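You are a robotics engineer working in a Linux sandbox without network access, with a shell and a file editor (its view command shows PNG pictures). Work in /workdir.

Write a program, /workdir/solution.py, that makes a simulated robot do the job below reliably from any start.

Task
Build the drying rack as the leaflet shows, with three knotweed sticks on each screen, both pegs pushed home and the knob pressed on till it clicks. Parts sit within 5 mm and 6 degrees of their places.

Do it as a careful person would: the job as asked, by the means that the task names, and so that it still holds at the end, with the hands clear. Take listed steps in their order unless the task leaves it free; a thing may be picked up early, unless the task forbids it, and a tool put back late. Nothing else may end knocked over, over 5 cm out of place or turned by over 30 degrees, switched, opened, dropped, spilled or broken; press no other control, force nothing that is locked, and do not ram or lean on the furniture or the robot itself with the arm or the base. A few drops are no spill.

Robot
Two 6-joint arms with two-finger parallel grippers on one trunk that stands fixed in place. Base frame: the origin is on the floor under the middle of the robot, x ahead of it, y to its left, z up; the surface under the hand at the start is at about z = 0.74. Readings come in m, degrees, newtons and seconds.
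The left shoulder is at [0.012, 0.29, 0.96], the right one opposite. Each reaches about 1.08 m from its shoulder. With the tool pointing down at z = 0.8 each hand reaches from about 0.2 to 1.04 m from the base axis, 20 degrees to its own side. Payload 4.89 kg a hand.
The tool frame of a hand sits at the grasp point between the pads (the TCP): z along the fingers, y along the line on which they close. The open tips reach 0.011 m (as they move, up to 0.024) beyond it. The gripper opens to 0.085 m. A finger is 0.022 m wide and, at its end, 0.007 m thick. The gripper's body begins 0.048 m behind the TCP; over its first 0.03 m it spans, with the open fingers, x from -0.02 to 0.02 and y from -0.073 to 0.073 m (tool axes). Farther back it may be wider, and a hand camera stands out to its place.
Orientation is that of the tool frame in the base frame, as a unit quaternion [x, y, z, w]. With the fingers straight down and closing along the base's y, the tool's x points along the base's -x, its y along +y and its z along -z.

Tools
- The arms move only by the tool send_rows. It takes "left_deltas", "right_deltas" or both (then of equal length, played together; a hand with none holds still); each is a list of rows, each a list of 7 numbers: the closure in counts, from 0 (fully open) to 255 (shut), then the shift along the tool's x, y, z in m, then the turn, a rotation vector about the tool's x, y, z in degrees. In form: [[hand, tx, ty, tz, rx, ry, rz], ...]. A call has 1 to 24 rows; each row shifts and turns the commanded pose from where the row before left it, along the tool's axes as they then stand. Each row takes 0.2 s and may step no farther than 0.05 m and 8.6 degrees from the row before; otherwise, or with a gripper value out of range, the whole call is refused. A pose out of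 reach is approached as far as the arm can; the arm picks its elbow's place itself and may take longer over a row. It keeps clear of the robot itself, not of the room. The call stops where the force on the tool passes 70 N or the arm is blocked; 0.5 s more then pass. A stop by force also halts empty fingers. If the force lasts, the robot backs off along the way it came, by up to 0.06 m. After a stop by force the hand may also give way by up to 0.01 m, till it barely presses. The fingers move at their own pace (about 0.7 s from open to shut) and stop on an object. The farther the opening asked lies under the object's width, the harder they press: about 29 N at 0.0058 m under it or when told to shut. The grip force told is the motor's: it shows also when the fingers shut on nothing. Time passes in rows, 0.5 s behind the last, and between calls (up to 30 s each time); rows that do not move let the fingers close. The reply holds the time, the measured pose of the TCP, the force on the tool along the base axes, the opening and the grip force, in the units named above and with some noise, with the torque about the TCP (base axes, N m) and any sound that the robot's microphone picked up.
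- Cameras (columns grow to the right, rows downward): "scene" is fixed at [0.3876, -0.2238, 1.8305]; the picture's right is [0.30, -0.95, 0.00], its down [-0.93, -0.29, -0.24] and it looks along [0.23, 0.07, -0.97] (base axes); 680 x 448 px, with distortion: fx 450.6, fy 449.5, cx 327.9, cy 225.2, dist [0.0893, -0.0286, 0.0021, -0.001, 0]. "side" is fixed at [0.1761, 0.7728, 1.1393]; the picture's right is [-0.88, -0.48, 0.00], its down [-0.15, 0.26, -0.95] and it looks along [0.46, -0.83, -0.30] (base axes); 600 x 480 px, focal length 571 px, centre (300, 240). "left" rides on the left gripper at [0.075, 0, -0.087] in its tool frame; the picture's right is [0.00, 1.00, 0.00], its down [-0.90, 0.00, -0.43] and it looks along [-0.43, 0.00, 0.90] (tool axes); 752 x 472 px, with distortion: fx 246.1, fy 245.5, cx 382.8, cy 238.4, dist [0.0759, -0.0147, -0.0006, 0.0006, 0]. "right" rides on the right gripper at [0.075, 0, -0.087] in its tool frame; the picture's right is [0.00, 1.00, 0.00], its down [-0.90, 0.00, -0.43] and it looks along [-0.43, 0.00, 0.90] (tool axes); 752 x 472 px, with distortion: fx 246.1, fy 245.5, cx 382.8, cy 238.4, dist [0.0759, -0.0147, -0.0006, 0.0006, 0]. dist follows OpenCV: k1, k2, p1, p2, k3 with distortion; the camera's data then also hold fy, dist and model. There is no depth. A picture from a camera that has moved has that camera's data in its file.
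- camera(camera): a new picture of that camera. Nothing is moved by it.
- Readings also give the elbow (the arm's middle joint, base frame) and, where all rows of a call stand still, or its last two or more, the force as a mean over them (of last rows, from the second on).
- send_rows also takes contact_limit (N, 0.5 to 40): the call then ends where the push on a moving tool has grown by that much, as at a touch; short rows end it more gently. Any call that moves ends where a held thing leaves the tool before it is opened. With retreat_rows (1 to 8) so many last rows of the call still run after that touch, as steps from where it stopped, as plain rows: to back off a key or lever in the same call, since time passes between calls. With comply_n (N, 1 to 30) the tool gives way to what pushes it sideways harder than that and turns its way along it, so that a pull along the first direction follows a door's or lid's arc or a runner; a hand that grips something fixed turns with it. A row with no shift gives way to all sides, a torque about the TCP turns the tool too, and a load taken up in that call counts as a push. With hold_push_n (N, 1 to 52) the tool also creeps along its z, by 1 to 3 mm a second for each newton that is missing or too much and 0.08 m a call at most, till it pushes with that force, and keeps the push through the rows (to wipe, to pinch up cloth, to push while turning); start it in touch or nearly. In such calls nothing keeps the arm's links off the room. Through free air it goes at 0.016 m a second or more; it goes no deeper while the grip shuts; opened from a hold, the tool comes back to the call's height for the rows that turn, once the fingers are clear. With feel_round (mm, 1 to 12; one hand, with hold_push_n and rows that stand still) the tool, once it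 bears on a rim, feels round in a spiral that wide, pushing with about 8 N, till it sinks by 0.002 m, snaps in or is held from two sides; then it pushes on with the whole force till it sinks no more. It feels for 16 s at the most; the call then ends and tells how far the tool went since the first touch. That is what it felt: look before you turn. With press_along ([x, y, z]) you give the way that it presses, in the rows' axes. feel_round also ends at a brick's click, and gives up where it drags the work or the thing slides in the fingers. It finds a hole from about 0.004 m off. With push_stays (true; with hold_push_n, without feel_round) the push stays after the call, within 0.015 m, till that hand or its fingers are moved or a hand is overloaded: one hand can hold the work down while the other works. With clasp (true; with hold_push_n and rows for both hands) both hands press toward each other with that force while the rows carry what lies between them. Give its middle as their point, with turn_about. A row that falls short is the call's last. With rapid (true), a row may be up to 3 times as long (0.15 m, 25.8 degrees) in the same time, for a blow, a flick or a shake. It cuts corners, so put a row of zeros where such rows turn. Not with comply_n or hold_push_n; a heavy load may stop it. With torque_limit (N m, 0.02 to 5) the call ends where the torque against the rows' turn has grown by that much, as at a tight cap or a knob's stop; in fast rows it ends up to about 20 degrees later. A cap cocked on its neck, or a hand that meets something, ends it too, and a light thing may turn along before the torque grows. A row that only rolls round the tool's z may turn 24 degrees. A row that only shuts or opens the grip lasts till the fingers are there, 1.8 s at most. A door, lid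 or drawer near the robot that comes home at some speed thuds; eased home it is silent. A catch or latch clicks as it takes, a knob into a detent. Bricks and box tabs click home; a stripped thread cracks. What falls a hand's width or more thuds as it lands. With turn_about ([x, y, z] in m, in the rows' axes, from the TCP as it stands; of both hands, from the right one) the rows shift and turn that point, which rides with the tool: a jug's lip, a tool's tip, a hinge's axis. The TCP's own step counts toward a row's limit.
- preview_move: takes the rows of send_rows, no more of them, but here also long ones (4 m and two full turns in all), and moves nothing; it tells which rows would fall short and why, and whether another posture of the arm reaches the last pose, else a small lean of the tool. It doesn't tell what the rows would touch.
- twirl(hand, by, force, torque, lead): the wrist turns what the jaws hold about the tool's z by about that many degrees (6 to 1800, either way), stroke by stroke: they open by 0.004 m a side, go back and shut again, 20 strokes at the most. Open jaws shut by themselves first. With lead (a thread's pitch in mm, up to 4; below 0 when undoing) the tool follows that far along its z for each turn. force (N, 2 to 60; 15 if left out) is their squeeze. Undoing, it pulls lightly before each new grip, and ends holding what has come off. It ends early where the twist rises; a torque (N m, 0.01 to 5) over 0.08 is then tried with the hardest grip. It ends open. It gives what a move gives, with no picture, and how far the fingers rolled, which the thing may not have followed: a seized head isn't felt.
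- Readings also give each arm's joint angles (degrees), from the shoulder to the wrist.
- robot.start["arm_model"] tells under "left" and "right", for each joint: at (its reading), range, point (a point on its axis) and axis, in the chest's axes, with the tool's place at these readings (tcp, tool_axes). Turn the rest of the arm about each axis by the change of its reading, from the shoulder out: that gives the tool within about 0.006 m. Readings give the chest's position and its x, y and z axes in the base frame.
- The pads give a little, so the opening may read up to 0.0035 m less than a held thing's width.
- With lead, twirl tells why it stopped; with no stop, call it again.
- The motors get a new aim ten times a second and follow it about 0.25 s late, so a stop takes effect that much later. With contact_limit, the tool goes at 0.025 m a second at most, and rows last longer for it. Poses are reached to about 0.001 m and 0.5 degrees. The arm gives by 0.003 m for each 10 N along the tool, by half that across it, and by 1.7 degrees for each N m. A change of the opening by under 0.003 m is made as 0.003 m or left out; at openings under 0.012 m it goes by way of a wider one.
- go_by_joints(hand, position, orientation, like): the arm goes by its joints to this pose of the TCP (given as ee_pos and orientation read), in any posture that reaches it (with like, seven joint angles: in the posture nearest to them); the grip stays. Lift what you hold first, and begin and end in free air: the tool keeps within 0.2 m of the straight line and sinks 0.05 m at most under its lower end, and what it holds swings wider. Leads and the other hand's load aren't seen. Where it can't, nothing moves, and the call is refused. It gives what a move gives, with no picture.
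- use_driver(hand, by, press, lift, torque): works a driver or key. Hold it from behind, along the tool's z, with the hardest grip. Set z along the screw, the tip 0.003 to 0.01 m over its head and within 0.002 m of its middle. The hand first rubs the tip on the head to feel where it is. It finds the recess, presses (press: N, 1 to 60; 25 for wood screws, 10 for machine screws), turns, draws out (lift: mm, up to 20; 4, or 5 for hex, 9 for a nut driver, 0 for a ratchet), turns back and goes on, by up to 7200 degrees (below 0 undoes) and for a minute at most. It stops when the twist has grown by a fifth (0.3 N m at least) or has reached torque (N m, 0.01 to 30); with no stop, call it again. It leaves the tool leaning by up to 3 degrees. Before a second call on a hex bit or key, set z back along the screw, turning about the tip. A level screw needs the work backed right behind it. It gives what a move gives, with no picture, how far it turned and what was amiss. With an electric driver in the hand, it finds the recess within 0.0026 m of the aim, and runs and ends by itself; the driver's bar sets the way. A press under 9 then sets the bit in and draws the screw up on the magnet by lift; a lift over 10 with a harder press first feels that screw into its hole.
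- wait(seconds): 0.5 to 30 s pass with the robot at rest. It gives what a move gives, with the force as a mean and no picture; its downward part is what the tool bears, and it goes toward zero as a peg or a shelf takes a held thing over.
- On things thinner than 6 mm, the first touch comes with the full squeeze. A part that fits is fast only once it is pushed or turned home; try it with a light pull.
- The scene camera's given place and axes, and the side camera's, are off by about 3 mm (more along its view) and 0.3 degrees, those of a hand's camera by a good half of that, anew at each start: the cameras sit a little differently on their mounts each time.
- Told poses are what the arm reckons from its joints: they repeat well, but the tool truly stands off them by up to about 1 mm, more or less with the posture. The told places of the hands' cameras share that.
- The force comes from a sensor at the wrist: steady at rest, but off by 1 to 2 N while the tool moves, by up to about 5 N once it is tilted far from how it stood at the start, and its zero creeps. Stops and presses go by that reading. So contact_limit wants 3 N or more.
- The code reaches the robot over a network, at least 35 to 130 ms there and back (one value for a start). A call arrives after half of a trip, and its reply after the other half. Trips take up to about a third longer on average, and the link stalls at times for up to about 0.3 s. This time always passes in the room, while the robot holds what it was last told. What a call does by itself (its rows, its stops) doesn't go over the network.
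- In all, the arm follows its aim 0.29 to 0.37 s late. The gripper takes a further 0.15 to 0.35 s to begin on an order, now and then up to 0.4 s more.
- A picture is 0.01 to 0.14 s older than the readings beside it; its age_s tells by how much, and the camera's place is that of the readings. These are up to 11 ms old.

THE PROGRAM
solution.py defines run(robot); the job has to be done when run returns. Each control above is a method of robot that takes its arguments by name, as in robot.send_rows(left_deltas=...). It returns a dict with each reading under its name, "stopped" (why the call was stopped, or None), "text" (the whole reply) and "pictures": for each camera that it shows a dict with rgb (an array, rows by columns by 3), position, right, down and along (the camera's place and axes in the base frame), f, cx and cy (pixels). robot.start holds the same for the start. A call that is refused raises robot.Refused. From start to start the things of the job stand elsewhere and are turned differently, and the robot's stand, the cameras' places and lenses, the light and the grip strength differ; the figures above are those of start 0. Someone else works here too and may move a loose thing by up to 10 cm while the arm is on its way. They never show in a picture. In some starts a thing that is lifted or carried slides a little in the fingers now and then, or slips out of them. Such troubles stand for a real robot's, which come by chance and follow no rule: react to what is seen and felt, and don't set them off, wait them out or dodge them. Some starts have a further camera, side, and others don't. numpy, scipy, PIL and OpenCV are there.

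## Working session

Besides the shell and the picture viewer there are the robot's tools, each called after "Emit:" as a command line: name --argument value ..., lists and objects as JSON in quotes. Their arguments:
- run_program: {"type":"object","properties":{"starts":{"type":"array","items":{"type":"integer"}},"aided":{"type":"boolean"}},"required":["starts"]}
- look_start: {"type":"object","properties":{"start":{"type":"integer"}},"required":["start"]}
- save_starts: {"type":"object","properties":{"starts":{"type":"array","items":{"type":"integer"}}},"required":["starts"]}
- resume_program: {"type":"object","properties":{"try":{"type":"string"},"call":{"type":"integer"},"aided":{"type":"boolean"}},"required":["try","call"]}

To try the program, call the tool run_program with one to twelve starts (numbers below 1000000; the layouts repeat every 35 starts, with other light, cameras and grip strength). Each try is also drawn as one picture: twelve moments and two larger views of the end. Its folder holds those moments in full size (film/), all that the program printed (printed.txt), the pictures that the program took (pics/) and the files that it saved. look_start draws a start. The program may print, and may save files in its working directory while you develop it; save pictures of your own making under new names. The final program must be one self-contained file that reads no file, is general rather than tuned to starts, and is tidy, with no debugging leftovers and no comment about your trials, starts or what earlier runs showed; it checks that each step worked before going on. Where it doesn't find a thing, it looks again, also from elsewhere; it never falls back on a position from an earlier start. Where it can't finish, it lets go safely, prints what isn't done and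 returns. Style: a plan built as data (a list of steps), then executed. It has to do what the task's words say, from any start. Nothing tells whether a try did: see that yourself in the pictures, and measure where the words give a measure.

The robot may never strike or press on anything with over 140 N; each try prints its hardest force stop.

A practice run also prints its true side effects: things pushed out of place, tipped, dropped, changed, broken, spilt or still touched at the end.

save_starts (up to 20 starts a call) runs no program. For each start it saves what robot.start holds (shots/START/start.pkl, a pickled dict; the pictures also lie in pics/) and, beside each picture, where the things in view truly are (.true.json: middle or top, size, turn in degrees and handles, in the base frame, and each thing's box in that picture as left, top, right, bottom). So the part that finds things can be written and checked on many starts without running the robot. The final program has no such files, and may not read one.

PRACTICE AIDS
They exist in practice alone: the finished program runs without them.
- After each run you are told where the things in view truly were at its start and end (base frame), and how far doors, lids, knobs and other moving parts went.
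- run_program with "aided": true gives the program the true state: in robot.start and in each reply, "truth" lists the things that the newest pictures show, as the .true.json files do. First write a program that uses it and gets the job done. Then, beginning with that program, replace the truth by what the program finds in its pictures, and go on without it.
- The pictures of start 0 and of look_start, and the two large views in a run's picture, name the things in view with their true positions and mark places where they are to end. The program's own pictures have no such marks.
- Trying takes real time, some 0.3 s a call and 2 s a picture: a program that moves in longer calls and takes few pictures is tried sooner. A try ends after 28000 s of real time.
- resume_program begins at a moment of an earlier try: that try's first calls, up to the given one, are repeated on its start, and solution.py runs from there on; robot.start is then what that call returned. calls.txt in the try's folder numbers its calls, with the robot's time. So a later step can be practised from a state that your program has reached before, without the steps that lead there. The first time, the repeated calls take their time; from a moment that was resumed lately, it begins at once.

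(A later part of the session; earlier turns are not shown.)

```bash
cd /workdir; cat src/g_world.py src/h_choose.py
```

```text
# ---------------------------------------------------------------------------
# What is known of the table, and where the arms may go in it
# ---------------------------------------------------------------------------

ROOM_WANTED = (1.4, 0.3, -1.0)
NO_ROOM = -2.5


@dataclass(eq=False)
class Thing:
    """A thing on the table. Once it is part of the rack it has the name and the place of its step."""
    kind: Kind
    T: np.ndarray
    name: str = ""
    place: np.ndarray | None = None
    done: set = field(default_factory=set)
    tried: Counter = field(default_factory=Counter)

    @property
    def placed(self):
        return self.kind.shape, self.T


def level(T):
    """The base's pose, standing flat on the table."""
    return pose((*T[:2, 3], TABLE_Z - BASE.low[2])) @ turn(Z, heading(T[:, 0]))


class World:
    def __init__(self):
        self.things = []
        self.fixtures = [(TABLE, pose((0, 0, TABLE_Z)))]

    def placed(self, *without):
        return [thing.placed for thing in self.things if thing not in without] + self.fixtures

    def loose(self, kind):
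        return [thing for thing in self.things if thing.kind is kind and not thing.name]

    def built(self):
        return {thing.name: thing for thing in self.things if thing.name}

    def count(self, kind):
        return sum(thing.kind is kind for thing in self.things)

    def tall(self):
        return [thing.placed for thing in self.things if thing.kind is side_kind or thing.name not in ("", "base")]

    def add(self, kind, T):
        """A side that stands up has its holder under it; the base's front is the side that faces the robot."""
        thing = Thing(kind, T)
        if kind is side_kind and len(self.fixtures) <= kind.count:
            self.fixtures.append((SIDE_HOLDER, T))
        if kind is base_kind:
            thing.name, thing.place = "base", np.eye(4)
            thing.T = level(T if T[:2, 1] @ (1, -0.6) > 0 else T @ HALF_TURN)
        self.things.append(thing)

    def move_rack(self, T):
        for thing in self.built().values():
            thing.T = T @ thing.place

    def in_rack(self, thing):
        middle = apply(inv(self.built()["base"].T) @ thing.T, thing.kind.shape.middle)
        return middle[2] > 0 and np.abs(middle[:2]).max() < 0.13

    def foreseen(self, steps):
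        """The world as it will be after the steps, with no part lying about."""
        later = copy.copy(self)
        later.things = [thing for thing in self.things if thing.kind not in HANDLING]
        for step in (step for step in steps if step.action == "fit"):
            later.things.append(Thing(step.kind, later.target(step), step.name, step.place))
        return later

    def target(self, step):
        """Where a step's part is to end, as its hosts stand now; without hosts its place is in the robot's frame."""
        hosts = [self.built()[name] for name in step.hosts]
        poses = [host.T @ inv(host.place) @ step.place for host in hosts] or [step.place]
        return between(poses[0], poses[-1], 0.5)


def clearance(shapes, T, obstacles, enough):
    return min((gap(shape, T, other, U, enough) for shape in shapes for other, U in obstacles), default=enough)


def arm_clearance(arm, q, obstacles):
    bones = arm.chain.bones(q)
    least = 1.0
    for shape, T in obstacles:
        if apply(T, shape.middle)[2] + shape.radius > bones[:, 2].min() - 0.08:
            least = min(least, shape.distances(apply(inv(T), bones)).min() - 0.05)
    return least


def room(arm, poses, opening, obstacles):
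    """How freely the hand passes through the poses, in millimetres; bulkier links need more room than the tips."""
    tips, body = hand_shapes(round(opening))
    least = (max(ROOM_WANTED) + 0.1) * MM
    for T in poses:
        q = arm.chain.solve(T)
        if q is None or least < NO_ROOM * MM:
            return -np.inf
        least = min(least, clearance([tips], T, obstacles, least), clearance([body], T, obstacles, least + 3 * MM) - 3 * MM,
                    arm_clearance(arm, q, obstacles) - 3 * MM)
    return least / MM


def detours(start, goal):
    """Lists of poses to go by: none, then ever higher ones, then ones nearer the robot."""
    yield []
    top = max(start[2, 3], goal[2, 3])
    rng = np.random.default_rng(0)
    tries = [(rise, np.zeros(3)) for rise in (0, 0.03, 0.06, 0.1, 0.15, 0.2)]
    tries += [(rng.uniform(0, 0.2), rng.uniform((-0.25, -0.15, 0), (0.02, 0.15, 0.15))) for _ in range(60)]
    for rise, aside in tries:
        up, over = (pose((0, 0, top + rise - T[2, 3])) @ T for T in (start, goal))
        if not aside.any():
            yield from ([up], [over], [up, over])
        else:
            yield [up, pose(aside) @ between(up, over, 0.5), over]
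            yield [pose(aside) @ start, pose(aside) @ goal]


def routes(arm, goal, obstacles):
    """Lists of poses that take the hand and its load to the goal through free air, by way of the joints."""
    bodies = [(shape, np.eye(4)) for shape in arm.shapes] + ([(arm.load.kind.shape, arm.in_hand)] if arm.load else [])

    def free(q, enough):
        T = arm.chain.forward(q)[0]
        return min(arm_clearance(arm, q, obstacles) + 0.01,
                   *(clearance([shape], T @ inside, obstacles, enough) for shape, inside in bodies))

    first, last = arm.chain.solve(arm.T), arm.chain.solve(goal)
    if last is None:
        raise Setback("a pose is out of reach")
    first = arm.joints if first is None else first
    ends = [(T[:3, 3], free(q, 0.025) - MM) for T, q in ((arm.T, first), (goal, last))]
    for margin, pace in ((0.025, 2), (0.012, 2), (0.0045, 1)):
        for stops in detours(arm.T, goal):
            corners = [first, *map(arm.chain.solve, stops), last]
            if any(q is None for q in corners):
                continue
            path = []
            for a, b in zip(corners, corners[1:]):
                distance, angle = apart(arm.chain.forward(a)[0], arm.chain.forward(b)[0])
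                count = int(max(distance / 20, angle / 3.5, np.degrees(np.abs(b - a).max()) / 3.5)) + 1
                path += list(np.linspace(a, b, 2 * (count // 2) + 3)[1:])
            poses = [arm.chain.forward(q)[0] for q in path]
            needs = [min(margin, *(spare + 0.15 * np.linalg.norm(T[:3, 3] - end) for end, spare in ends)) for T in poses]
            order = sorted(range(len(path)), key=lambda k: k % 4)
            if all(free(path[k], needs[k] + MM) >= needs[k] for k in order):
                yield [*poses[pace - 1:-1:pace], goal]


# ---------------------------------------------------------------------------
# Choosing a part, a hand and a grasp
# ---------------------------------------------------------------------------

@dataclass
class Choice:
    """One way to do a step: which part, hand, grasp and spin (by number), opening and seat."""
    step: Step
    thing: Thing
    arm: Arm
    grasp: int
    spin: int
    opening: float
    seat: np.ndarray
    origin: np.ndarray | None = None

    @property
    def hold(self):
        return HANDLING[self.thing.kind].grasps[self.grasp][1]

    @property
    def taking(self):
        return self.thing.T @ HANDLING[self.thing.kind].spins[self.spin] @ self.hold


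def way(world, step, seat, in_hand):
    """The tool's poses on a part's way in, down to its seat."""
    target = world.target(step)
    return [target @ offset @ seat @ inv(in_hand) for offset in (*step.way_in, np.eye(4))]


def seat_room(world, step, arm, seat, in_hand, things):
    poses = way(world, step, seat, in_hand)
    poses = [*swept(*poses, stride=25)[::-1], *swept(poses[-1], poses[-1] @ shift(z=-step.way_out), stride=25)]
    return room(arm, poses, HANDLING[step.kind].release, world.placed(*things))


def pick_room(world, thing, arm, T, opening):
    obstacles = world.placed(thing)
    if thing.kind is stick_kind and abs(thing.T[2, 3] - MAT_Z - 8 * MM) < 2.5 * MM:
        obstacles.append((CLEATS, thing.T))
    return room(arm, [*swept(T, T @ shift(z=-HOVER), stride=17), shift(z=HOVER) @ T], opening, obstacles)


def choose(world, arms, step, things, rooms=ROOM_WANTED):
    """The handiest of the best grasps that have room both where a part lies and where it is to go; or None."""
    handling, target = HANDLING[step.kind], world.target(step)
    holds = [hold for _, hold in handling.grasps]
    alone = things if len(things) == 1 else ()

    @lru_cache(maxsize=None)
    def setting(arm, g, s):
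        return seat_room(world, step, arm, step.seats[s], inv(holds[g]), alone)

    @lru_cache(maxsize=None)
    def taking(thing, arm, g, p, opening):
        return pick_room(world, thing, arm, thing.T @ handling.spins[p] @ holds[g], opening)

    @lru_cache(maxsize=None)
    def options(rank):
        found = []
        for g, arm in itertools.product((g for g, entry in enumerate(handling.grasps) if entry[0] == rank), arms):
            picks = [(thing, p, arm.chain.solve(thing.T @ spin @ holds[g]))
                     for thing in things for p, spin in enumerate(handling.spins) if thing.tried[arm, g, p] < 2]
            picks = [pick for pick in picks if pick[2] is not None]
            for s, seat in enumerate(step.seats if picks else ()):
                last = arm.chain.solve(target @ seat @ holds[g])
                found += [(arm.effort(first, last) + 3 * (s // 2) + p // 2, thing, arm, g, p, s)
                          for thing, p, first in picks if last is not None]
        return sorted(found, key=lambda option: option[0])

    ranks = sorted({rank for rank, _ in handling.grasps})
    for rank, wanted in sorted(itertools.product(ranks, rooms), key=lambda pair: pair[1] < 0):
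        for _, thing, arm, g, p, s in options(rank):
            for opening in handling.openings[-1:] if thing.tried[arm, g, p] else handling.openings:
                if taking(thing, arm, g, p, opening) >= wanted and setting(arm, g, s) >= wanted:
                    note("choice", arm.name, "wanted", wanted, "grasp", g, "spin", p, "opening", opening, "seat", s)  # dev
                    return Choice(step, thing, arm, g, p, opening, step.seats[s])
    return None


def best_seat(world, choice):
    """The seat, with the part the same way round, that has most room for it as it really sits in the fingers."""
    step, arm = choice.step, choice.arm
    seats = [choice.seat, *(seat for seat in step.seats if apart(seat, choice.seat)[1] < 30)]
    rooms = []
    for seat in seats:
        rooms.append(seat_room(world, step, arm, seat, arm.in_hand, [arm.load]))
        if rooms[-1] > 0:
            break
    if max(rooms) < NO_ROOM:
        raise Setback(f"the {step.kind.name} sits badly in the fingers")
    return seats[int(np.argmax(rooms))]


def rest_of(poses, T):
    """What is left of a way for a tool that is on it already; nothing if it is not."""
    path = swept(*poses[1:], stride=4)
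    nearest = min(range(len(path) - 1), key=lambda k: apart(path[k], T)[0])
    return path[nearest:] if max(apart(path[nearest], T)) < 7 else []


def way_off(world, step, arm):
    """Poses that bring a part into the open from where it was taken: straight up, or back along its way in."""
    axes, obstacles = world.target(step)[:3, :3], world.placed(arm.load)
    ways = [[shift(z=HOVER) @ arm.T]]
    if world.in_rack(arm.load):
        ways.insert(0, [pose(axes @ offset[:3, 3]) @ arm.T for offset in step.way_in[::-1]])
    return max(ways, key=lambda poses: min(clearance([arm.load.kind.shape], T @ arm.in_hand, obstacles, -2 * MM)
                                           for T in swept(arm.T, *poses, stride=8)))


def choose_approach(world, arms, target, holds, opening, thing):
    """The first of the holds on a target that an empty hand can come to, and the handiest arm for it."""
    for wanted, hold in itertools.product(ROOM_WANTED, holds):
        path = swept(target @ hold, target @ hold @ shift(z=-HOVER), stride=17)
        able = [arm for arm in arms if room(arm, path, opening, world.placed(thing)) >= wanted]
        if able:
            return min(able, key=lambda arm: arm.effort(arm.chain.solve(path[0]))), hold
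    raise Setback(f"no hand can get at the {thing.kind.name}")


def vantage(world, arm, thing):
    """The tool's pose from which its camera sees most of a thing, and from another side than now."""
    shape, T = thing.placed
    points, middle = apply(T, shape.points[::1 + len(shape.points) // 60]), apply(T, shape.middle)
    others, options = world.placed(thing), []
    for bearing, tilt in itertools.product(range(0, 360, 30), (20, 40, 60)):
        eye = pose(middle) @ turn(Z, bearing) @ turn(Y, -tilt) @ turn(X, 180) @ turn(Z, 90) @ shift(z=-230)
        tool = eye @ inv(CAMERA_MOUNT)
        aside = np.linalg.norm(np.cross(eye[:3, 2], unit(middle - (arm.T @ CAMERA_MOUNT)[:3, 3])))
        hidden = np.min([other.cast(apply(inv(U), eye[:3, 3]), (points - eye[:3, 3]) @ U[:3, :3]) for other, U in others], 0)
        options.append((np.mean(hidden > 0.99) + 0.3 * aside - 0.001 * apart(arm.T, tool)[1], tool))
    for _, tool in sorted(options, key=lambda option: -option[0]):
        if room(arm, [tool, tool @ shift(z=25)], arm.opening, world.placed()) > 0:
            return tool
    raise Setback(f"the {thing.kind.name} cannot be looked at")


def hemmed_in(world, arms, thing):
    """Whether no hand has good room to take a thing."""
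    handling = HANDLING[thing.kind]
    return not any(pick_room(world, thing, arm, thing.T @ spin @ hold, handling.openings[-1]) >= max(ROOM_WANTED)
                   for _, hold in handling.grasps for spin in handling.spins for arm in arms)


def free_spots(world, thing):
    """Level frames on the bare table between the mats, those furthest from all things first."""
    mats = [other for other in world.things if other.kind in mat_kinds]
    base = world.built()["base"]
    centre = np.mean([other.T[:3, 3] for other in mats], 0) if len(mats) == 2 else base.T[:3, 3]
    axes = pose((*centre[:2], TABLE_Z), mats[0].T[:3, :3] if mats else np.eye(3))
    depth = 145 - 0.8 * thing.kind.shape.radius / MM
    spots = [axes @ shift(x, y) for x in np.linspace(-depth, depth, 13) for y in range(-100, 101, 25)]
    points = np.array([spot[:3, 3] + 5 * MM * Z for spot in spots])
    spare = np.min([other.kind.shape.box_distance(apply(inv(other.T), points)) - 0.04 * (other is base)
                    for other in world.things if other is not thing], 0)
    return [spots[k] for k in np.argsort(-spare)]


def choose_relay(world, arms, step, thing):
    """A way to lay a thing down somewhere else, from where it can be taken for the step; or None."""
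    later, shape = world.foreseen(PLAN[:PLAN.index(step)]), thing.kind.shape
    lie = lying(shape, pose(rotation=thing.T[:3, :3]), on=0)
    obstacles = [other.placed for other in world.things if other is not thing]
    tests = 0
    for spot, angle in itertools.product(free_spots(world, thing)[:40:4], (0, 45, -45, 90, -90, 135, -135, 180)):
        place = spot @ turn(Z, angle)
        if tests < 16 and all(gap(shape, place @ lie, *other) > (0.002 if other[0].plain else 0.015) for other in obstacles):
            tests += 1
            if choose(later, arms, step, [Thing(thing.kind, place @ lie)], ROOM_WANTED[:2]):
                move = Step("lay down", thing.kind.name, thing.kind, place, (), (shift(z=50), shift(z=20)), (lie,), push=3.5)
                choice = choose(world, arms, move, [thing])
                if choice:
                    return choice
    return None
```

```bash
cd /workdir; cat src/i_look.py src/j_job.py
```

```text
# ---------------------------------------------------------------------------
# Getting about and looking
# ---------------------------------------------------------------------------

DOWN = turn(Y, 180)
PARKING = {"left": pose((0.36, 0.62, 1.10)) @ DOWN, "right": pose((0.36, -0.70, 1.10)) @ DOWN}
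STATIONS = {"left": ((0.44, 0.32), (0.74, 0.32), (0.70, 0.03)),
            "right": ((0.42, -0.60), (0.74, -0.58), (0.76, -0.26), (0.44, -0.18))}
STATION_CHANGES = (((0, 0, 0), 0), ((0.07, 0.08, 0.03), 60), ((-0.05, -0.07, -0.02), -60))
UNSEEN = (TABLE, pose((0, 0, 1.0)))
SURVEYED = (side_kind, base_kind, leaflet_kind, *mat_kinds, rail_kind, screen_kind, stick_kind, knob_kind, holder_kind, peg_kind)
NEEDED = (base_kind, leaflet_kind, *HANDLING)


class Scout:
    """Moves the arms through free air and keeps the picture of the world up to date."""

    def __init__(self, robot):
        self.arms = [Arm(robot, name) for name in ("left", "right")]
        self.world = World()
        self.surveys = 0
        self.stale = True

    def travel(self, arm, goal):
        for other in self.arms:
            if other is not arm:
                self.park(other)
        self.go(arm, goal)

    def park(self, arm):
        if apart(arm.T, PARKING[arm.name])[0] > 20:
            self.go(arm, PARKING[arm.name])

    def go(self, arm, goal):
        obstacles = self.world.placed(arm.load) + ([] if self.surveys else [UNSEEN])
        path = next(filter(arm.can_follow, itertools.islice(routes(arm, goal, obstacles), 12)), None)
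        if path is None:
            raise Setback("no free way was found")
        stopped = arm.move(*path, stride=45)
        if stopped:
            self.stale = True
            raise Setback(f"stopped on the way ({stopped})")

    def lose(self, thing):
        self.world.things.remove(thing)
        self.stale = True

    def missing(self, kinds):
        return [kind for kind in kinds if self.world.count(kind) < kind.count]

    def survey(self):
        """Looks over the whole table, each time from other places, and brings the world up to date."""
        offset, swing = STATION_CHANGES[self.surveys % len(STATION_CHANGES)]
        views = []
        for arm in (arm for arm in self.arms if not arm.load):
            own = []
            for x, y in STATIONS[arm.name]:
                station = pose(np.add((x, y, 1.08), offset)) @ turn(Z, swing) @ DOWN
                if not self.surveys or room(arm, [station], FULL_OPENING, self.world.placed()) > 0:
                    self.travel(arm, station)
                    arm.grip(FULL_OPENING)
                    own.append(arm.look())
            if arm.mount is None:
                arm.mount = calibrated_mount(own)
                for view in own:
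                    view.T = view.T @ inv(CAMERA_MOUNT) @ arm.mount
            views += own
        self.surveys += 1
        self.stale = False
        self.review(views)
        self.discover(views)

    def review(self, views):
        """Forgets the loose things, and an empty base, that are no longer where they were."""
        world, finder = self.world, Finder(views, self.world.tall())
        for thing in list(world.things):
            if thing.kind in (base_kind, *HANDLING) and thing not in (arm.load for arm in self.arms):
                if not thing.name or len(world.built()) == 1:
                    result = self.refit(thing, finder.clearest(*thing.placed), (1.5, 1.5, 1, 1, 1, 1.5))
                    if result.count > 30 and not result.believed:
                        world.things.remove(thing)

    def discover(self, views):
        world, finder = self.world, Finder(views, self.world.tall())
        for kind in self.missing(SURVEYED):
            for found in finder.find(kind, world.placed(), kind.count - world.count(kind)):
                note("found", kind.name, brief(found))  # dev
                world.add(kind, found.T)
            if kind is side_kind:
                finder = Finder(views, world.tall())

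    def refit(self, thing, views, doubt, frame=None, start=None):
        others = self.world.placed(thing, *(arm.load for arm in self.arms))
        result = judge(thing.kind, thing.T if start is None else start, views, others, doubt, frame)
        note("refit", thing.name or thing.kind.name, brief(result, thing.T))  # dev
        return result

    def sight_loose(self, thing, views):
        """Refits a part that is about to be taken; it may have been moved, or be the other way round."""
        middle = pose(apply(thing.T, thing.kind.shape.middle))
        result = likeliest([self.refit(thing, views, (2.5, 2.5, 2, 1.5, 1.5, 3)),
                            self.refit(thing, views, (8, 8, 2, 3, 3, 8)),
                            self.refit(thing, views, (5, 5, 2, 1.5, 1.5, 3), start=middle @ HALF_TURN @ inv(middle) @ thing.T)])
        if not result.believed:
            self.lose(thing)
            raise Setback(f"the {thing.kind.name} is not where it was")
        if apart(result.T, thing.T)[1] > 90 and thing.kind in (stick_kind, rail_kind):
            result.T = result.T @ HALF_TURN
        thing.T = settled(thing.kind, result, views, self.world.placed(thing)).T
        note("settled", brief(Fit(thing.T), result.T))  # dev

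    def sight_rack(self, view, hosts, *ignored):
        """Refits the rack as a whole, standing level on the table, then the parts that are to take the next one."""
        built = self.world.built()
        self.world.move_rack(level(built["base"].T))
        frame = [built["base"], *(thing for thing in built.values() if thing.kind in (side_kind, rail_kind))]
        others = self.world.placed(*frame, *ignored)
        result = fit([thing.placed for thing in frame], [view], others, (2, 2, 0.4, 0.1, 0.1, 1))
        note("rack", brief(result, frame[0].T))  # dev
        if result.count < 50:
            return
        if result.edges < 0.25:
            self.stale = True
            raise Setback("the rack is not where it was")
        self.world.move_rack(level(result.T))
        for host in (built[name] for name in hosts if name != "base"):
            result = self.refit(host, [view], HANDLING[host.kind].play, host.T)
            if result.believed:
                host.T = result.T

    def sight_load(self, arm, view, doubt):
        """Finds how the part sits in the fingers: it can only slide and swing between the pads."""
        thing = arm.load
        thing.T = arm.T @ arm.in_hand
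        pads = arm.T @ shift(z=tip_depth(arm.opening) - 8)
        result = likeliest(self.refit(thing, [view], (loose, 0.3, loose, 0.3, loose, 0.3), pads) for loose in (doubt, 2.5, 7))
        if result.believed:
            note("load", (twist_between(arm.T @ arm.in_hand, result.T) / np.repeat([MM, np.radians(1)], 3)).round(1), round(result.edges, 2))  # dev
            thing.T, arm.in_hand = result.T, inv(arm.T) @ result.T
        view.blockers.append(thing.placed)


# ---------------------------------------------------------------------------
# Carrying out the plan
# ---------------------------------------------------------------------------

SQUEEZE = 6.5
ATTEMPTS = 7
HEAD_AND_TENON = 25.2
KNOB_TOP = 27.4
PRESS_FORCES = (25, 40, 50)


class Job(Scout):
    def __init__(self, robot):
        super().__init__(robot)
        self.refused = robot.Refused
        self.carrying = None
        self.setbacks = Counter()
        self.actions = {"make room round": self.make_room, "fit": self.fit,
                        "push home": self.push_home, "press on": self.press_on}

    def undone(self, plan):
        built = self.world.built()
        return [step for step in plan if step.name not in built or step.action not in built[step.name].done]

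    def carry_out(self, plan):
        """Always works on the first step that is not done, so one that comes undone is done again."""
        while self.undone(plan):
            step = self.undone(plan)[0]
            checkpoint(self, step)  # dev
            try:
                self.catch_up(step)
                self.actions[step.action](step)
            except (Setback, self.refused) as setback:
                print(f"{step}: {setback}")
                note("SETBACK", step, setback)  # dev
                self.setbacks[step] += 1
                self.safely(self.back_off)
                if self.setbacks[step] == ATTEMPTS:
                    return

    def safely(self, action, *arguments):
        try:
            action(*arguments)
        except (Setback, self.refused) as setback:
            print(setback)
            note("UNSAFE", setback)  # dev

    def finish(self):
        self.safely(self.put_back)
        for arm in self.arms:
            self.safely(self.park, arm)

    def catch_up(self, step):
        """Looks round till nothing is missing; a small part that stays hidden may wait till its turn."""
        if self.carrying and not (self.stale and self.carrying.step is step):
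            self.put_back()
        wanted = step.action == "fit" and not self.world.loose(step.kind)
        for _ in STATION_CHANGES if self.stale or wanted else ():
            self.survey()
            if not self.missing(NEEDED):
                break
        if "base" not in self.world.built() or step.action == "fit" and not self.world.loose(step.kind):
            raise Setback(f"no {step.kind.name if self.world.built() else 'base'} was found")

    def back_off(self):
        """Withdraws a hand that has stopped at its work, and gives up a part that has left its fingers."""
        for arm in self.arms:
            if arm.load and not arm.holds():
                self.lose(arm.load)
                arm.load = self.carrying = None
            if arm.load:
                arm.move(*arm.way_back, contact_limit=10)
            elif arm.depth:
                arm.move(arm.T @ shift(z=-arm.depth))
            arm.way_back, arm.depth = [], 0

    # Taking a part and setting it down

    def make_room(self, step):
        """Lays elsewhere the parts that would be hard to take once the rack stands."""
        bare, finished = self.world.foreseen([]), self.world.foreseen(PLAN)
        for kind, last in {later.kind: later for later in PLAN if later.action == "fit"}.items():
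            for thing in self.world.loose(kind) if kind is not side_kind else ():
                if hemmed_in(finished, self.arms, thing) and not hemmed_in(bare, self.arms, thing):
                    self.relay(last, thing)
        self.world.built()[step.name].done.add(step.action)

    def relay(self, step, thing):
        choice = choose_relay(self.world, self.arms, step, thing)
        note("relay", thing.kind.name, choice and choice.step.place[:2, 3])  # dev
        if choice:
            self.set_in(self.take(choice))
            self.sight_loose(thing, [choice.arm.look()])

    def fit(self, step):
        choice = self.carrying or self.take(self.pick(step))
        self.set_in(choice)
        self.check(step, choice.thing, choice.arm)

    def pick(self, step):
        """A way to do the step; a part that lies in the rack is taken before any other."""
        things = self.world.loose(step.kind)
        things = [thing for thing in things if self.world.in_rack(thing)] or things
        choice = choose(self.world, self.arms, step, things)
        for thing in things:
            if choice is None:
                self.relay(step, thing)
                choice = choose(self.world, self.arms, step, [thing])
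        if choice is None:
            self.stale = True
            raise Setback(f"no {step.kind.name} can be taken and set in")
        return choice

    def take(self, choice):
        thing, arm, handling = choice.thing, choice.arm, HANDLING[choice.thing.kind]
        thing.tried[arm, choice.grasp, choice.spin] += 1
        arm.grip(choice.opening)
        views = []
        for _ in range(2):
            expected = choice.taking
            self.travel(arm, expected @ shift(z=-HOVER))
            views.append(arm.look())
            self.sight_loose(thing, views)
            if pick_room(self.world, thing, arm, choice.taking, choice.opening) < NO_ROOM:
                raise Setback(f"the fingers have no room at the {thing.kind.name}")
            if max(apart(expected, choice.taking)) < 5:
                break
        arm.advance(choice.taking)
        arm.grip(handling.width - SQUEEZE)
        if abs(arm.opening - handling.width) > 3.5:
            arm.grip(choice.opening)
            raise Setback(f"the {thing.kind.name} was not gripped")
        arm.load, arm.in_hand, arm.held_at = thing, inv(choice.hold), arm.opening
        choice.origin = arm.T @ arm.in_hand
        self.carrying = choice
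        return choice

    def set_in(self, choice):
        """Brings the part to its seat, looking on the way and trying a little aside where it is blocked."""
        step, arm, world = choice.step, choice.arm, self.world

        def poses():
            return way(world, step, choice.seat, arm.in_hand)

        def observe():
            view = arm.look()
            self.sight_load(arm, view, 0.5)
            if step.hosts:
                self.sight_rack(view, step.hosts, choice.thing)
            choice.seat = best_seat(world, choice)

        rest = rest_of(poses(), arm.T) if arm.depth else []
        if not (rest and self.seat(step, arm, rest)):
            if arm.depth:
                arm.move(*(arm.way_back or way_off(world, step, arm)))
                self.sight_load(arm, arm.look(), 1.2)
            arm.way_back, arm.depth = [], 0
            self.travel(arm, poses()[0])
            observe()
            for nudge in step.nudges:
                arm.way_back, arm.depth = poses()[:1], step.way_out
                arm.move(poses()[1])
                observe()
                *ahead, last = poses()[1:]
                ahead = [pose(world.target(step)[:3, :3] @ nudge) @ T for T in ahead]
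                arm.move(ahead[0])
                if self.seat(step, arm, [*ahead, last]):
                    break
            else:
                raise Setback(f"the {step.kind.name} does not go in")
        self.let_go(arm, step.way_out)

    def seat(self, step, arm, poses):
        """Moves gently through the poses, slowest where the part enters; tells whether it got to the last."""
        arm.way_back, arm.depth = way(self.world, step, self.carrying.seat, arm.in_hand)[-2::-1], step.way_out
        mouth = between(poses[0], poses[1], min(1, 8 / max(apart(*poses[:2])[0], 1)))
        arm.move(*swept(poses[0], mouth, stride=2.1)[1:], *poses[1:], contact_limit=step.push)
        note("seated", (twist_between(poses[-1], arm.T) * 1000).round(1))  # dev
        return apart(arm.T, poses[-1])[0] < step.short

    def let_go(self, arm, way_out):
        arm.load.T, release = arm.T @ arm.in_hand, HANDLING[arm.load.kind].release
        arm.load = self.carrying = None
        arm.grip(release)
        arm.move(arm.T @ shift(z=-way_out))
        arm.way_back, arm.depth = [], 0

    def put_back(self):
        """Returns the part in hand to where it was taken."""
        if self.carrying:
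            arm = self.carrying.arm
            goal = self.carrying.origin @ inv(arm.in_hand)
            if apart(arm.T, goal)[0] > 5:
                self.travel(arm, shift(z=HOVER) @ goal)
                arm.move(goal, contact_limit=5)
            self.let_go(arm, HOVER)

    def check(self, step, thing, arm):
        """Looks whether the part is in its place, if need be from a second side; only then is the step done."""
        base, views = self.world.built()["base"], []
        for last in (False, True):
            before, view = base.T, arm.look()
            self.sight_rack(view, step.hosts, thing)
            for earlier in views:
                earlier.T = base.T @ inv(before) @ earlier.T
            views.append(view)
            thing.T = target = self.world.target(step)
            result = likeliest(self.refit(thing, views, share * np.array(step.leeway), target) for share in (0.4, 1.2))
            error = twist_between(target, result.T) / np.repeat([MM, np.radians(1)], 3)
            note("check", step, result.believed, error.round(1))  # dev
            if result.believed and (np.abs(error) < step.leeway).all():
                thing.name, thing.place = step.name, step.place
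                thing.done.add(step.action)
                return
            if not last:
                self.travel(arm, vantage(self.world, arm, thing))
        thing.T, thing.name, thing.done = result.T, "", set()
        if not result.believed:
            self.lose(thing)
        raise Setback(f"the {step.kind.name} is not in its place")

    # Making parts fast

    def come_to(self, step, holds, opening):
        """Brings an empty hand to the first possible of the `holds`, given in the frame of the step's place."""
        thing = self.world.built()[step.name]
        arm, hold = choose_approach(self.world, self.arms, self.world.target(step), holds, opening, thing)
        arm.grip(opening)
        self.travel(arm, self.world.target(step) @ hold @ shift(z=-HOVER))
        self.sight_rack(arm.look(), step.hosts)
        return thing, arm, self.world.target(step) @ hold

    def push_home(self, step):
        """Pinches the peg's head against the tenon, so that the push does not rack the sides."""
        holds = [grasp((-2.6, 0, 5.3 + 0.36 * corner(lean)), side, lean, HEAD_AND_TENON)
                 for lean in (0, 12, -12, 24, -24) for side in (90, -90)]
        peg, arm, goal = self.come_to(step, holds, 74)
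        arm.advance(goal)
        arm.grip(HEAD_AND_TENON - SQUEEZE)
        pinched = arm.opening
        note("pinched", pinched)  # dev
        arm.grip(50)
        self.back_off()
        if pinched > HEAD_AND_TENON + 1.5:
            raise Setback("the peg has not gone home")
        self.check(step, peg, arm)

    def press_on(self, step):
        """Presses the knob with the shut fingertips, harder each time, till it clicks."""
        holds = [grasp((0, 0, KNOB_TOP + corner(lean)), side, lean, 0)
                 for lean in (0, 12, -12) for side in (90, -90, 45, -45, 135, -135, 0, 180)]
        knob, arm, goal = self.come_to(step, holds, 0)
        arm.depth = HOVER
        arm.move(goal @ shift(z=-15), goal @ shift(z=2), contact_limit=5)
        for force in PRESS_FORCES:
            arm.send([np.zeros(6)] * 12, hold_push_n=force)
            clicked = any(either.clicks for either in self.arms)
            if clicked:
                break
        self.back_off()
        arm.move(goal @ shift(z=-HOVER))
        arm.grip(50)
        if not clicked:
            raise Setback("the knob has not clicked")
        self.check(step, knob, arm)


def run(robot):
    job = Job(robot)
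    restore(job)  # dev
    job.carry_out(PLAN)
    job.finish()
    undone = job.undone(PLAN)
    print("Not done: " + "; ".join(map(str, undone)) if undone else "The drying rack is built.")
```

```bash
cd /workdir; cat src/z_dev.py work/build.py work/lg.sh work/t3.py work/ed.py; cat runs/024_start133/calls.txt | sed -n 210,225p | cut -c1-200
```

```text
# ---- dev harness (not in the final build) ----
import os, pickle, time, json, traceback
_LOG = None
_CALLS = [0]
_T0 = time.time()
DEV = {}
np.set_printoptions(precision=3, suppress=True, linewidth=200, legacy="1.25")
KINDS = [side_kind, leaflet_kind, *mat_kinds, base_kind, rail_kind, screen_kind, stick_kind, knob_kind, holder_kind, peg_kind]


def note(*a):
    global _LOG
    if _LOG is None:
        _LOG = open("log.txt", "w")
    print(f"[{_CALLS[0]}]", *a, file=_LOG, flush=True)


def brief(r, old=None):
    s = f"e{r.edges:.2f} c{r.colour:.2f} n{r.count} at {(r.T[:3, 3] * 1000).round(1).tolist()} h{heading(r.T[:, 0]):.1f}"
    if old is not None:
        s += f" d{((r.T[:3, 3] - old[:3, 3]) * 1000).round(1).tolist()} r{np.degrees(rotvec(r.T @ inv(old))).round(1).tolist()}"
    return s


def log_move(arm, rows, options, goal):
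    r = arm.reply
    sound = [l for l in r["text"].splitlines() if any(w in l.lower() for w in ("sound", "click", "thud", "heard", "fell", "short"))]
    e = (arm.T[:3, 3] - goal[:3, 3]) * 1000
    note("  mv", arm.name[0], len(rows), options or "", "t", r["time_s"], (arm.T[:3, 3] * 1000).round(1).tolist(), "err", e.round(1).tolist(), round(apart(arm.T, goal)[1], 2),
         "F", arm.reading("force").tolist(), "w", round(arm.opening, 1), "M", arm.reading("moment").tolist(), "STOP " + r["stopped"][:90] if r["stopped"] else "")
    extra = [l for l in r["text"].splitlines() if not l.startswith(("time_s", "left_", "right_", "chest", "stopped in row")) and "joints allow" not in l]
    if extra:
        note("  TEXT", *extra)


def log_view(arm, view):
    told = view.T @ inv(CAMERA_MOUNT)
    note("  pic", arm.name[0], "told-tool", ((told[:3, 3] - arm.T[:3, 3]) * 1000).round(2).tolist(), round(apart(told, arm.T)[1], 2))
    job = DEV["job"]
    with open("views.pkl", "ab") as f:
        pickle.dump(dict(call=_CALLS[0], arm=arm.name, T=arm.T, opening=arm.opening, **state_of(job)), f)


def state_of(job):
    w = job.world
    return dict(things=[(KINDS.index(t.kind), t.T, t.name, t.place) for t in w.things], fixtures=[T for _, T in w.fixtures[1:]],
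                done=[set(t.done) for t in w.things], surveys=job.surveys, arms=[dict(asked=a.asked, mount=a.mount, in_hand=a.in_hand,
                                                load=w.things.index(a.load) if a.load in w.things else None) for a in job.arms])


def set_state(job, s):
    w = job.world
    w.things = [Thing(KINDS[k], T, name, place) for k, T, name, place in s["things"]]
    w.fixtures[1:] = [(SIDE_HOLDER, T) for T in s["fixtures"]]
    job.surveys = s["surveys"]
    job.stale = False
    for t, done in zip(w.things, s.get("done") or [{"fit", "make room round"} if t.name and len(w.built()) > 1 else set() for t in w.things]):
        t.done = set(done)
    for a, d in zip(job.arms, s["arms"]):
        a.asked, a.mount, a.in_hand = d["asked"], d["mount"], d["in_hand"]
        a.load = None if d["load"] is None else w.things[d["load"]]


def checkpoint(job, step):
    note("STEP", step, "cpu %.0f real %.0f" % (time.process_time(), time.time() - _T0))
    pickle.dump(dict(state_of(job), start=DEV["start"]), open(f"state_{_CALLS[0]}.pkl", "wb"))
    if DEV.get("until") == str(step):
        raise KeyboardInterrupt


def restore(job):
    DEV["job"] = job
    if "resume" in DEV:
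        set_state(job, DEV["resume"])
    return "resume" in DEV


class Counting:
    def __init__(self, robot):
        self._r, self.start, self.Refused = robot, dict(robot.start), robot.Refused

    def __getattr__(self, name):
        def call(*a, **k):
            _CALLS[0] += 1
            return getattr(self._r, name)(*a, **k)
        return call


_run = run


def run(robot):
    robot = Counting(robot)
    if os.path.exists("/workdir/work/dev.json"):
        DEV.update(json.load(open("/workdir/work/dev.json")))
    if DEV.get("state"):
        DEV["resume"] = pickle.load(open(DEV["state"], "rb"))
        _CALLS[0] = int(DEV["state"].split("_")[-1][:-4])
        first = DEV["resume"]["start"]
        now = dict(robot.start)
        _init = Arm.__init__

        def init(self, r, name):
            r.start = first
            _init(self, r, name)
            self.reply = now
            self.aim = self.T
        Arm.__init__ = init
        DEV["start"] = first
    else:
        DEV["start"] = {k: v for k, v in robot.start.items() if k != "pictures"}
    try:
        if DEV.get("script"):
            exec(open(DEV["script"]).read(), dict(globals(), robot=robot))
        else:
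            _run(robot)
    except KeyboardInterrupt:
        pass
    except Exception:
        note(traceback.format_exc())
        print(traceback.format_exc()[-300:])
    note("END cpu %.0f real %.0f" % (time.process_time(), time.time() - _T0))
import sys,glob,json,re
final='final' in sys.argv
out=''
for f in sorted(glob.glob('/workdir/src/*.py')):
    if final and 'z_dev' in f: continue
    s=open(f).read()
    if final: s=''.join(l for l in s.splitlines(True) if not l.rstrip().endswith('# dev'))
    out+=s
compile(out,'solution.py','exec')
open('/workdir/solution.py','w').write(out)
json.dump(dict(a.split('=',1) for a in sys.argv[1:] if '=' in a),open('/workdir/work/dev.json','w'))
print('built',len(out.splitlines()),'lines', 'final' if final else 'dev')
#!/bin/bash
# compact log: lg.sh RUN [pattern]
grep -E "${2:-STEP|choice|seated|INSEAT|check|STOP|TEXT|SETBACK|END|Error|Traceback}" /workdir/runs/$1/log.txt | cut -c1-${3:-170}
exec(open('/workdir/work/dev.py').read())
A=records(sys.argv[1]); bx=eval(sys.argv[2]); sc=500/(bx[2]-bx[0])
ims=[]
for c in sys.argv[3:]:
    raw=c.endswith('r'); r=A[int(c.rstrip('r'))]; v=rview(r); w=rworld(r)
    im=overlay(v,[] if raw else [t.placed for t in w.things if t.name],bx,sc); cv2.putText(im,c,(3,20),0,0.7,(0,0,255),2); ims.append(im)
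tiles(ims,min(3,len(ims)))
def sub(f,a,b,n=1):
    f='/workdir/src/'+f if '/' not in f else f
    s=open(f).read(); assert s.count(a)>=1,(f,a); open(f,'w').write(s.replace(a,b) if n==0 else s.replace(a,b,n))
def cut(f,a,b,new):
    f='/workdir/src/'+f if '/' not in f else f
    s=open(f).read(); i=s.index(a); j=s.index(b,i) if b else len(s); open(f,'w').write(s[:i]+new+s[j:])
210 394.1 s camera
211 395.7 s send_rows
212 395.8 s camera
213 397.2 s send_rows
214 399.2 s send_rows
215 400.5 s send_rows
216 401.6 s send_rows
217 401.7 s camera
218 404.0 s send_rows
219 409.6 s send_rows
220 411.1 s send_rows
221 417.0 s send_rows
222 422.5 s send_rows
223 426.2 s send_rows
224 426.3 s camera
225 428.3 s send_rows
```

```bash
cd /workdir; work/lg.sh 024_start133 STEP | sed -n 10,22p; python work/build.py state=/workdir/runs/024_start133/state_217.pkl
```

```text
[167] STEP fit the front stick of the middle screen cpu 56 real 556
[184] STEP fit the middle stick of the middle screen cpu 60 real 602
[202] STEP fit the back stick of the middle screen cpu 71 real 669
[217] STEP fit the top screen cpu 74 real 707
[230] STEP fit the top screen cpu 75 real 748
[243] STEP fit the top screen cpu 76 real 776
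[270] STEP fit the front stick of the top screen cpu 79 real 877
[286] STEP fit the middle stick of the top screen cpu 81 real 919
[305] STEP fit the back stick of the top screen cpu 88 real 980
[321] STEP fit the rail cpu 90 real 1022
[327] STEP fit the rail cpu 90 real 1037
[332] STEP fit the rail cpu 90 real 1046
[349] STEP fit the first peg cpu 92 real 1094
built 1930 lines dev
```

```bash
cd /workdir; python work/build.py state=/workdir/runs/024_start133/state_217.pkl "until=fit the first peg"
```

```text
built 1930 lines dev
```

Emit:
resume_program --try "024_start133" --call 217

```text
start 133: the program ran to its end; ended at 568 s after 105 calls; force stops 0; side effects: none; picture: runs/025_start133/film.png
truly, at the start (base frame, m): drying rack base middle [0.635, -0.11, 0.756], turned -90.0 degrees; rack side middle [0.485, -0.494, 0.848], turned -90.0 degrees; rack side middle [0.635, -0.486, 0.848], turned 90.0 degrees; top rail middle [0.519, -0.429, 0.755], turned 2.0 degrees; peeled knotweed stick middle [0.635, -0.56, 0.748], turned -19.0 degrees; peeled knotweed stick middle [0.466, -0.305, 0.757], turned -90.0 degrees; peeled knotweed stick middle [0.497, -0.305, 0.757], turned -90.0 degrees; peeled knotweed stick middle [0.528, -0.305, 0.757], turned -90.0 degrees; peeled knotweed stick middle [0.559, -0.305, 0.757], turned -90.0 degrees; peeled knotweed stick middle [0.727, -0.294, 0.748], turned -99.0 degrees; peeled knotweed stick middle [0.508, -0.205, 0.748], turned 16.0 degrees; peeled knotweed stick middle [0.652, -0.305, 0.757], turned -90.0 degrees; peeled knotweed stick middle [0.728, -0.394, 0.754], turned -159.0 degrees; slatted screen middle [0.45, 0.033, 0.76], turned 69.0 degrees; slatted screen middle [0.67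, 0.076, 0.76], turned -3.0 degrees; slatted screen middle [0.626, 0.235, 0.76], turned -91.0 degrees
truly, at the end (base frame, m): drying rack base middle [0.635, -0.11, 0.756], turned -90.0 degrees; rack side middle [0.636, -0.047, 0.846], turned -90.0 degrees; rack side middle [0.636, -0.172, 0.846], turned 90.0 degrees; top rail middle [0.636, -0.11, 0.92], turned 90.0 degrees; peeled knotweed stick middle [0.636, -0.109, 0.842], turned 90.0 degrees; peeled knotweed stick middle [0.669, -0.11, 0.8], turned -90.0 degrees; peeled knotweed stick middle [0.635, -0.109, 0.8], turned -90.0 degrees; peeled knotweed stick middle [0.601, -0.107, 0.884], turned -91.0 degrees; peeled knotweed stick middle [0.671, -0.11, 0.842], turned -90.0 degrees; peeled knotweed stick middle [0.669, -0.109, 0.884], turned -90.0 degrees; peeled knotweed stick middle [0.635, -0.11, 0.884], turned 90.0 degrees; peeled knotweed stick middle [0.602, -0.11, 0.8], turned -90.0 degrees; peeled knotweed stick middle [0.603, -0.11, 0.842], turned -90.0 degrees; slatted screen middle [0.624, -0.108, 0.841], turned -90.0 degrees; slatted screen middle [0.623, -0.11, 0.883], turned -91.0 degrees; slatted screen middle [0.623, -0.11, 0.799], turned -90.0 degrees
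```

```bash
cd /workdir; work/lg.sh 025_start133 "STEP|choice|seated|check|STOP|TEXT|SETBACK|END|Error|Traceback|preview|load" 330
```

```text
[217] STEP fit the top screen cpu 1 real 512
[217] choice left wanted -1.0 grasp 3 spin 0 opening 22 seat 0
[219]   preview every row is in reach
[231] load [ 0.   0.3 -0.   0.1  0.2 -0.1] 0.62
[232]   preview left hand would fall short: row 6, 7, 8, 9, 10, 11, 12, 13, 14, 15 (row 6: the arm would meet the other arm; short by 0.012 m and 12.0 degrees; another posture of the arm reaches the last pose)
[236] load [ 0.1 -0.2  0.  -0.  -0.  -0. ] 0.63
[238] load [ 0.  0. -0.  0.  0.  0.] 0.64
[240] seated [-0.   0.   0.1 -1.7 -0.9  3.1]
[243] check fit the top screen True [ 0.2 -1.4 -0.3 -0.2 -0.3 -0.6]
[243] STEP fit the front stick of the top screen cpu 4 real 588
[243] choice left wanted 1.4 grasp 0 spin 0 opening 30 seat 13
[252] load [-0.4  0.  -0.8 -0.   0.5 -0.1] 0.61
[255] load [-0.8 -0.  -1.5 -0.   1.1 -0.1] 0.51
[257] load [-0.1  0.1  0.   0.   0.   0.1] 0.49
[259] seated [ 0.6 -0.1 -0.6 -0.6  2.4 -1. ]
[262] check fit the front stick of the top screen True [-1.8 -0.3  0.3  0.2  0.5 -0.2]
[262] STEP fit the middle stick of the top screen cpu 7 real 632
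[262] choice left wanted 1.4 grasp 0 spin 1 opening 30 seat 0
[272] load [-0.   0.  -1.4  0.   0.1  0. ] 0.55
[275] load [-0.  -0.  -0.  -0.   0.1 -0.1] 0.53
[277] load [ 0.  0.  0.  0. -0.  0.] 0.54
[279] seated [-0.1 -0.3  0.4 -5.5  0.6 -3.2]
[282] check fit the middle stick of the top screen True [ 0.7 -0.2  0.2 -0.  -0.3  0.2]
[282] STEP fit the back stick of the top screen cpu 13 real 688
[282] choice right wanted 0.3 grasp 0 spin 0 opening 20 seat 1
[293] load [-0.5  0.  -1.2  0.   0.1  0.1] 0.67
[296] load [ 0.  -0.1 -0.1 -0.   0.1 -0. ] 0.54
[298] load [-0.  -0.1  0.  -0.   0.2  0. ] 0.51
[300] seated [ 0.  -0.  -0.  -3.  -1.1 -3.3]
[303] check fit the back stick of the top screen True [-1.8 -0.1  1.9 -0.   2.4  0.2]
[303] STEP fit the rail cpu 15 real 741
[303] choice right wanted 1.4 grasp 0 spin 0 opening 52 seat 1
[312] load [ 1.5 -0.  -0.4 -0.   0.  -0.1] 0.75
[315] load [ 0.1 -0.  -0.  -0.1  0.   0. ] 0.65
[317] load [ 0.1  0.  -0.1 -0.   0.1  0. ] 0.66
[319] seated [-0.4 -0.2 -0.5 -3.6  2.9 -4.5]
[322] check fit the rail True [ 0.6 -0.  -0.3 -0.1  0.2  0.2]
[322] STEP fit the first peg cpu 17 real 805
[322] END cpu 17 real 805
```

```bash
cd /workdir; python work/build.py
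```

```text
built 1930 lines dev
```

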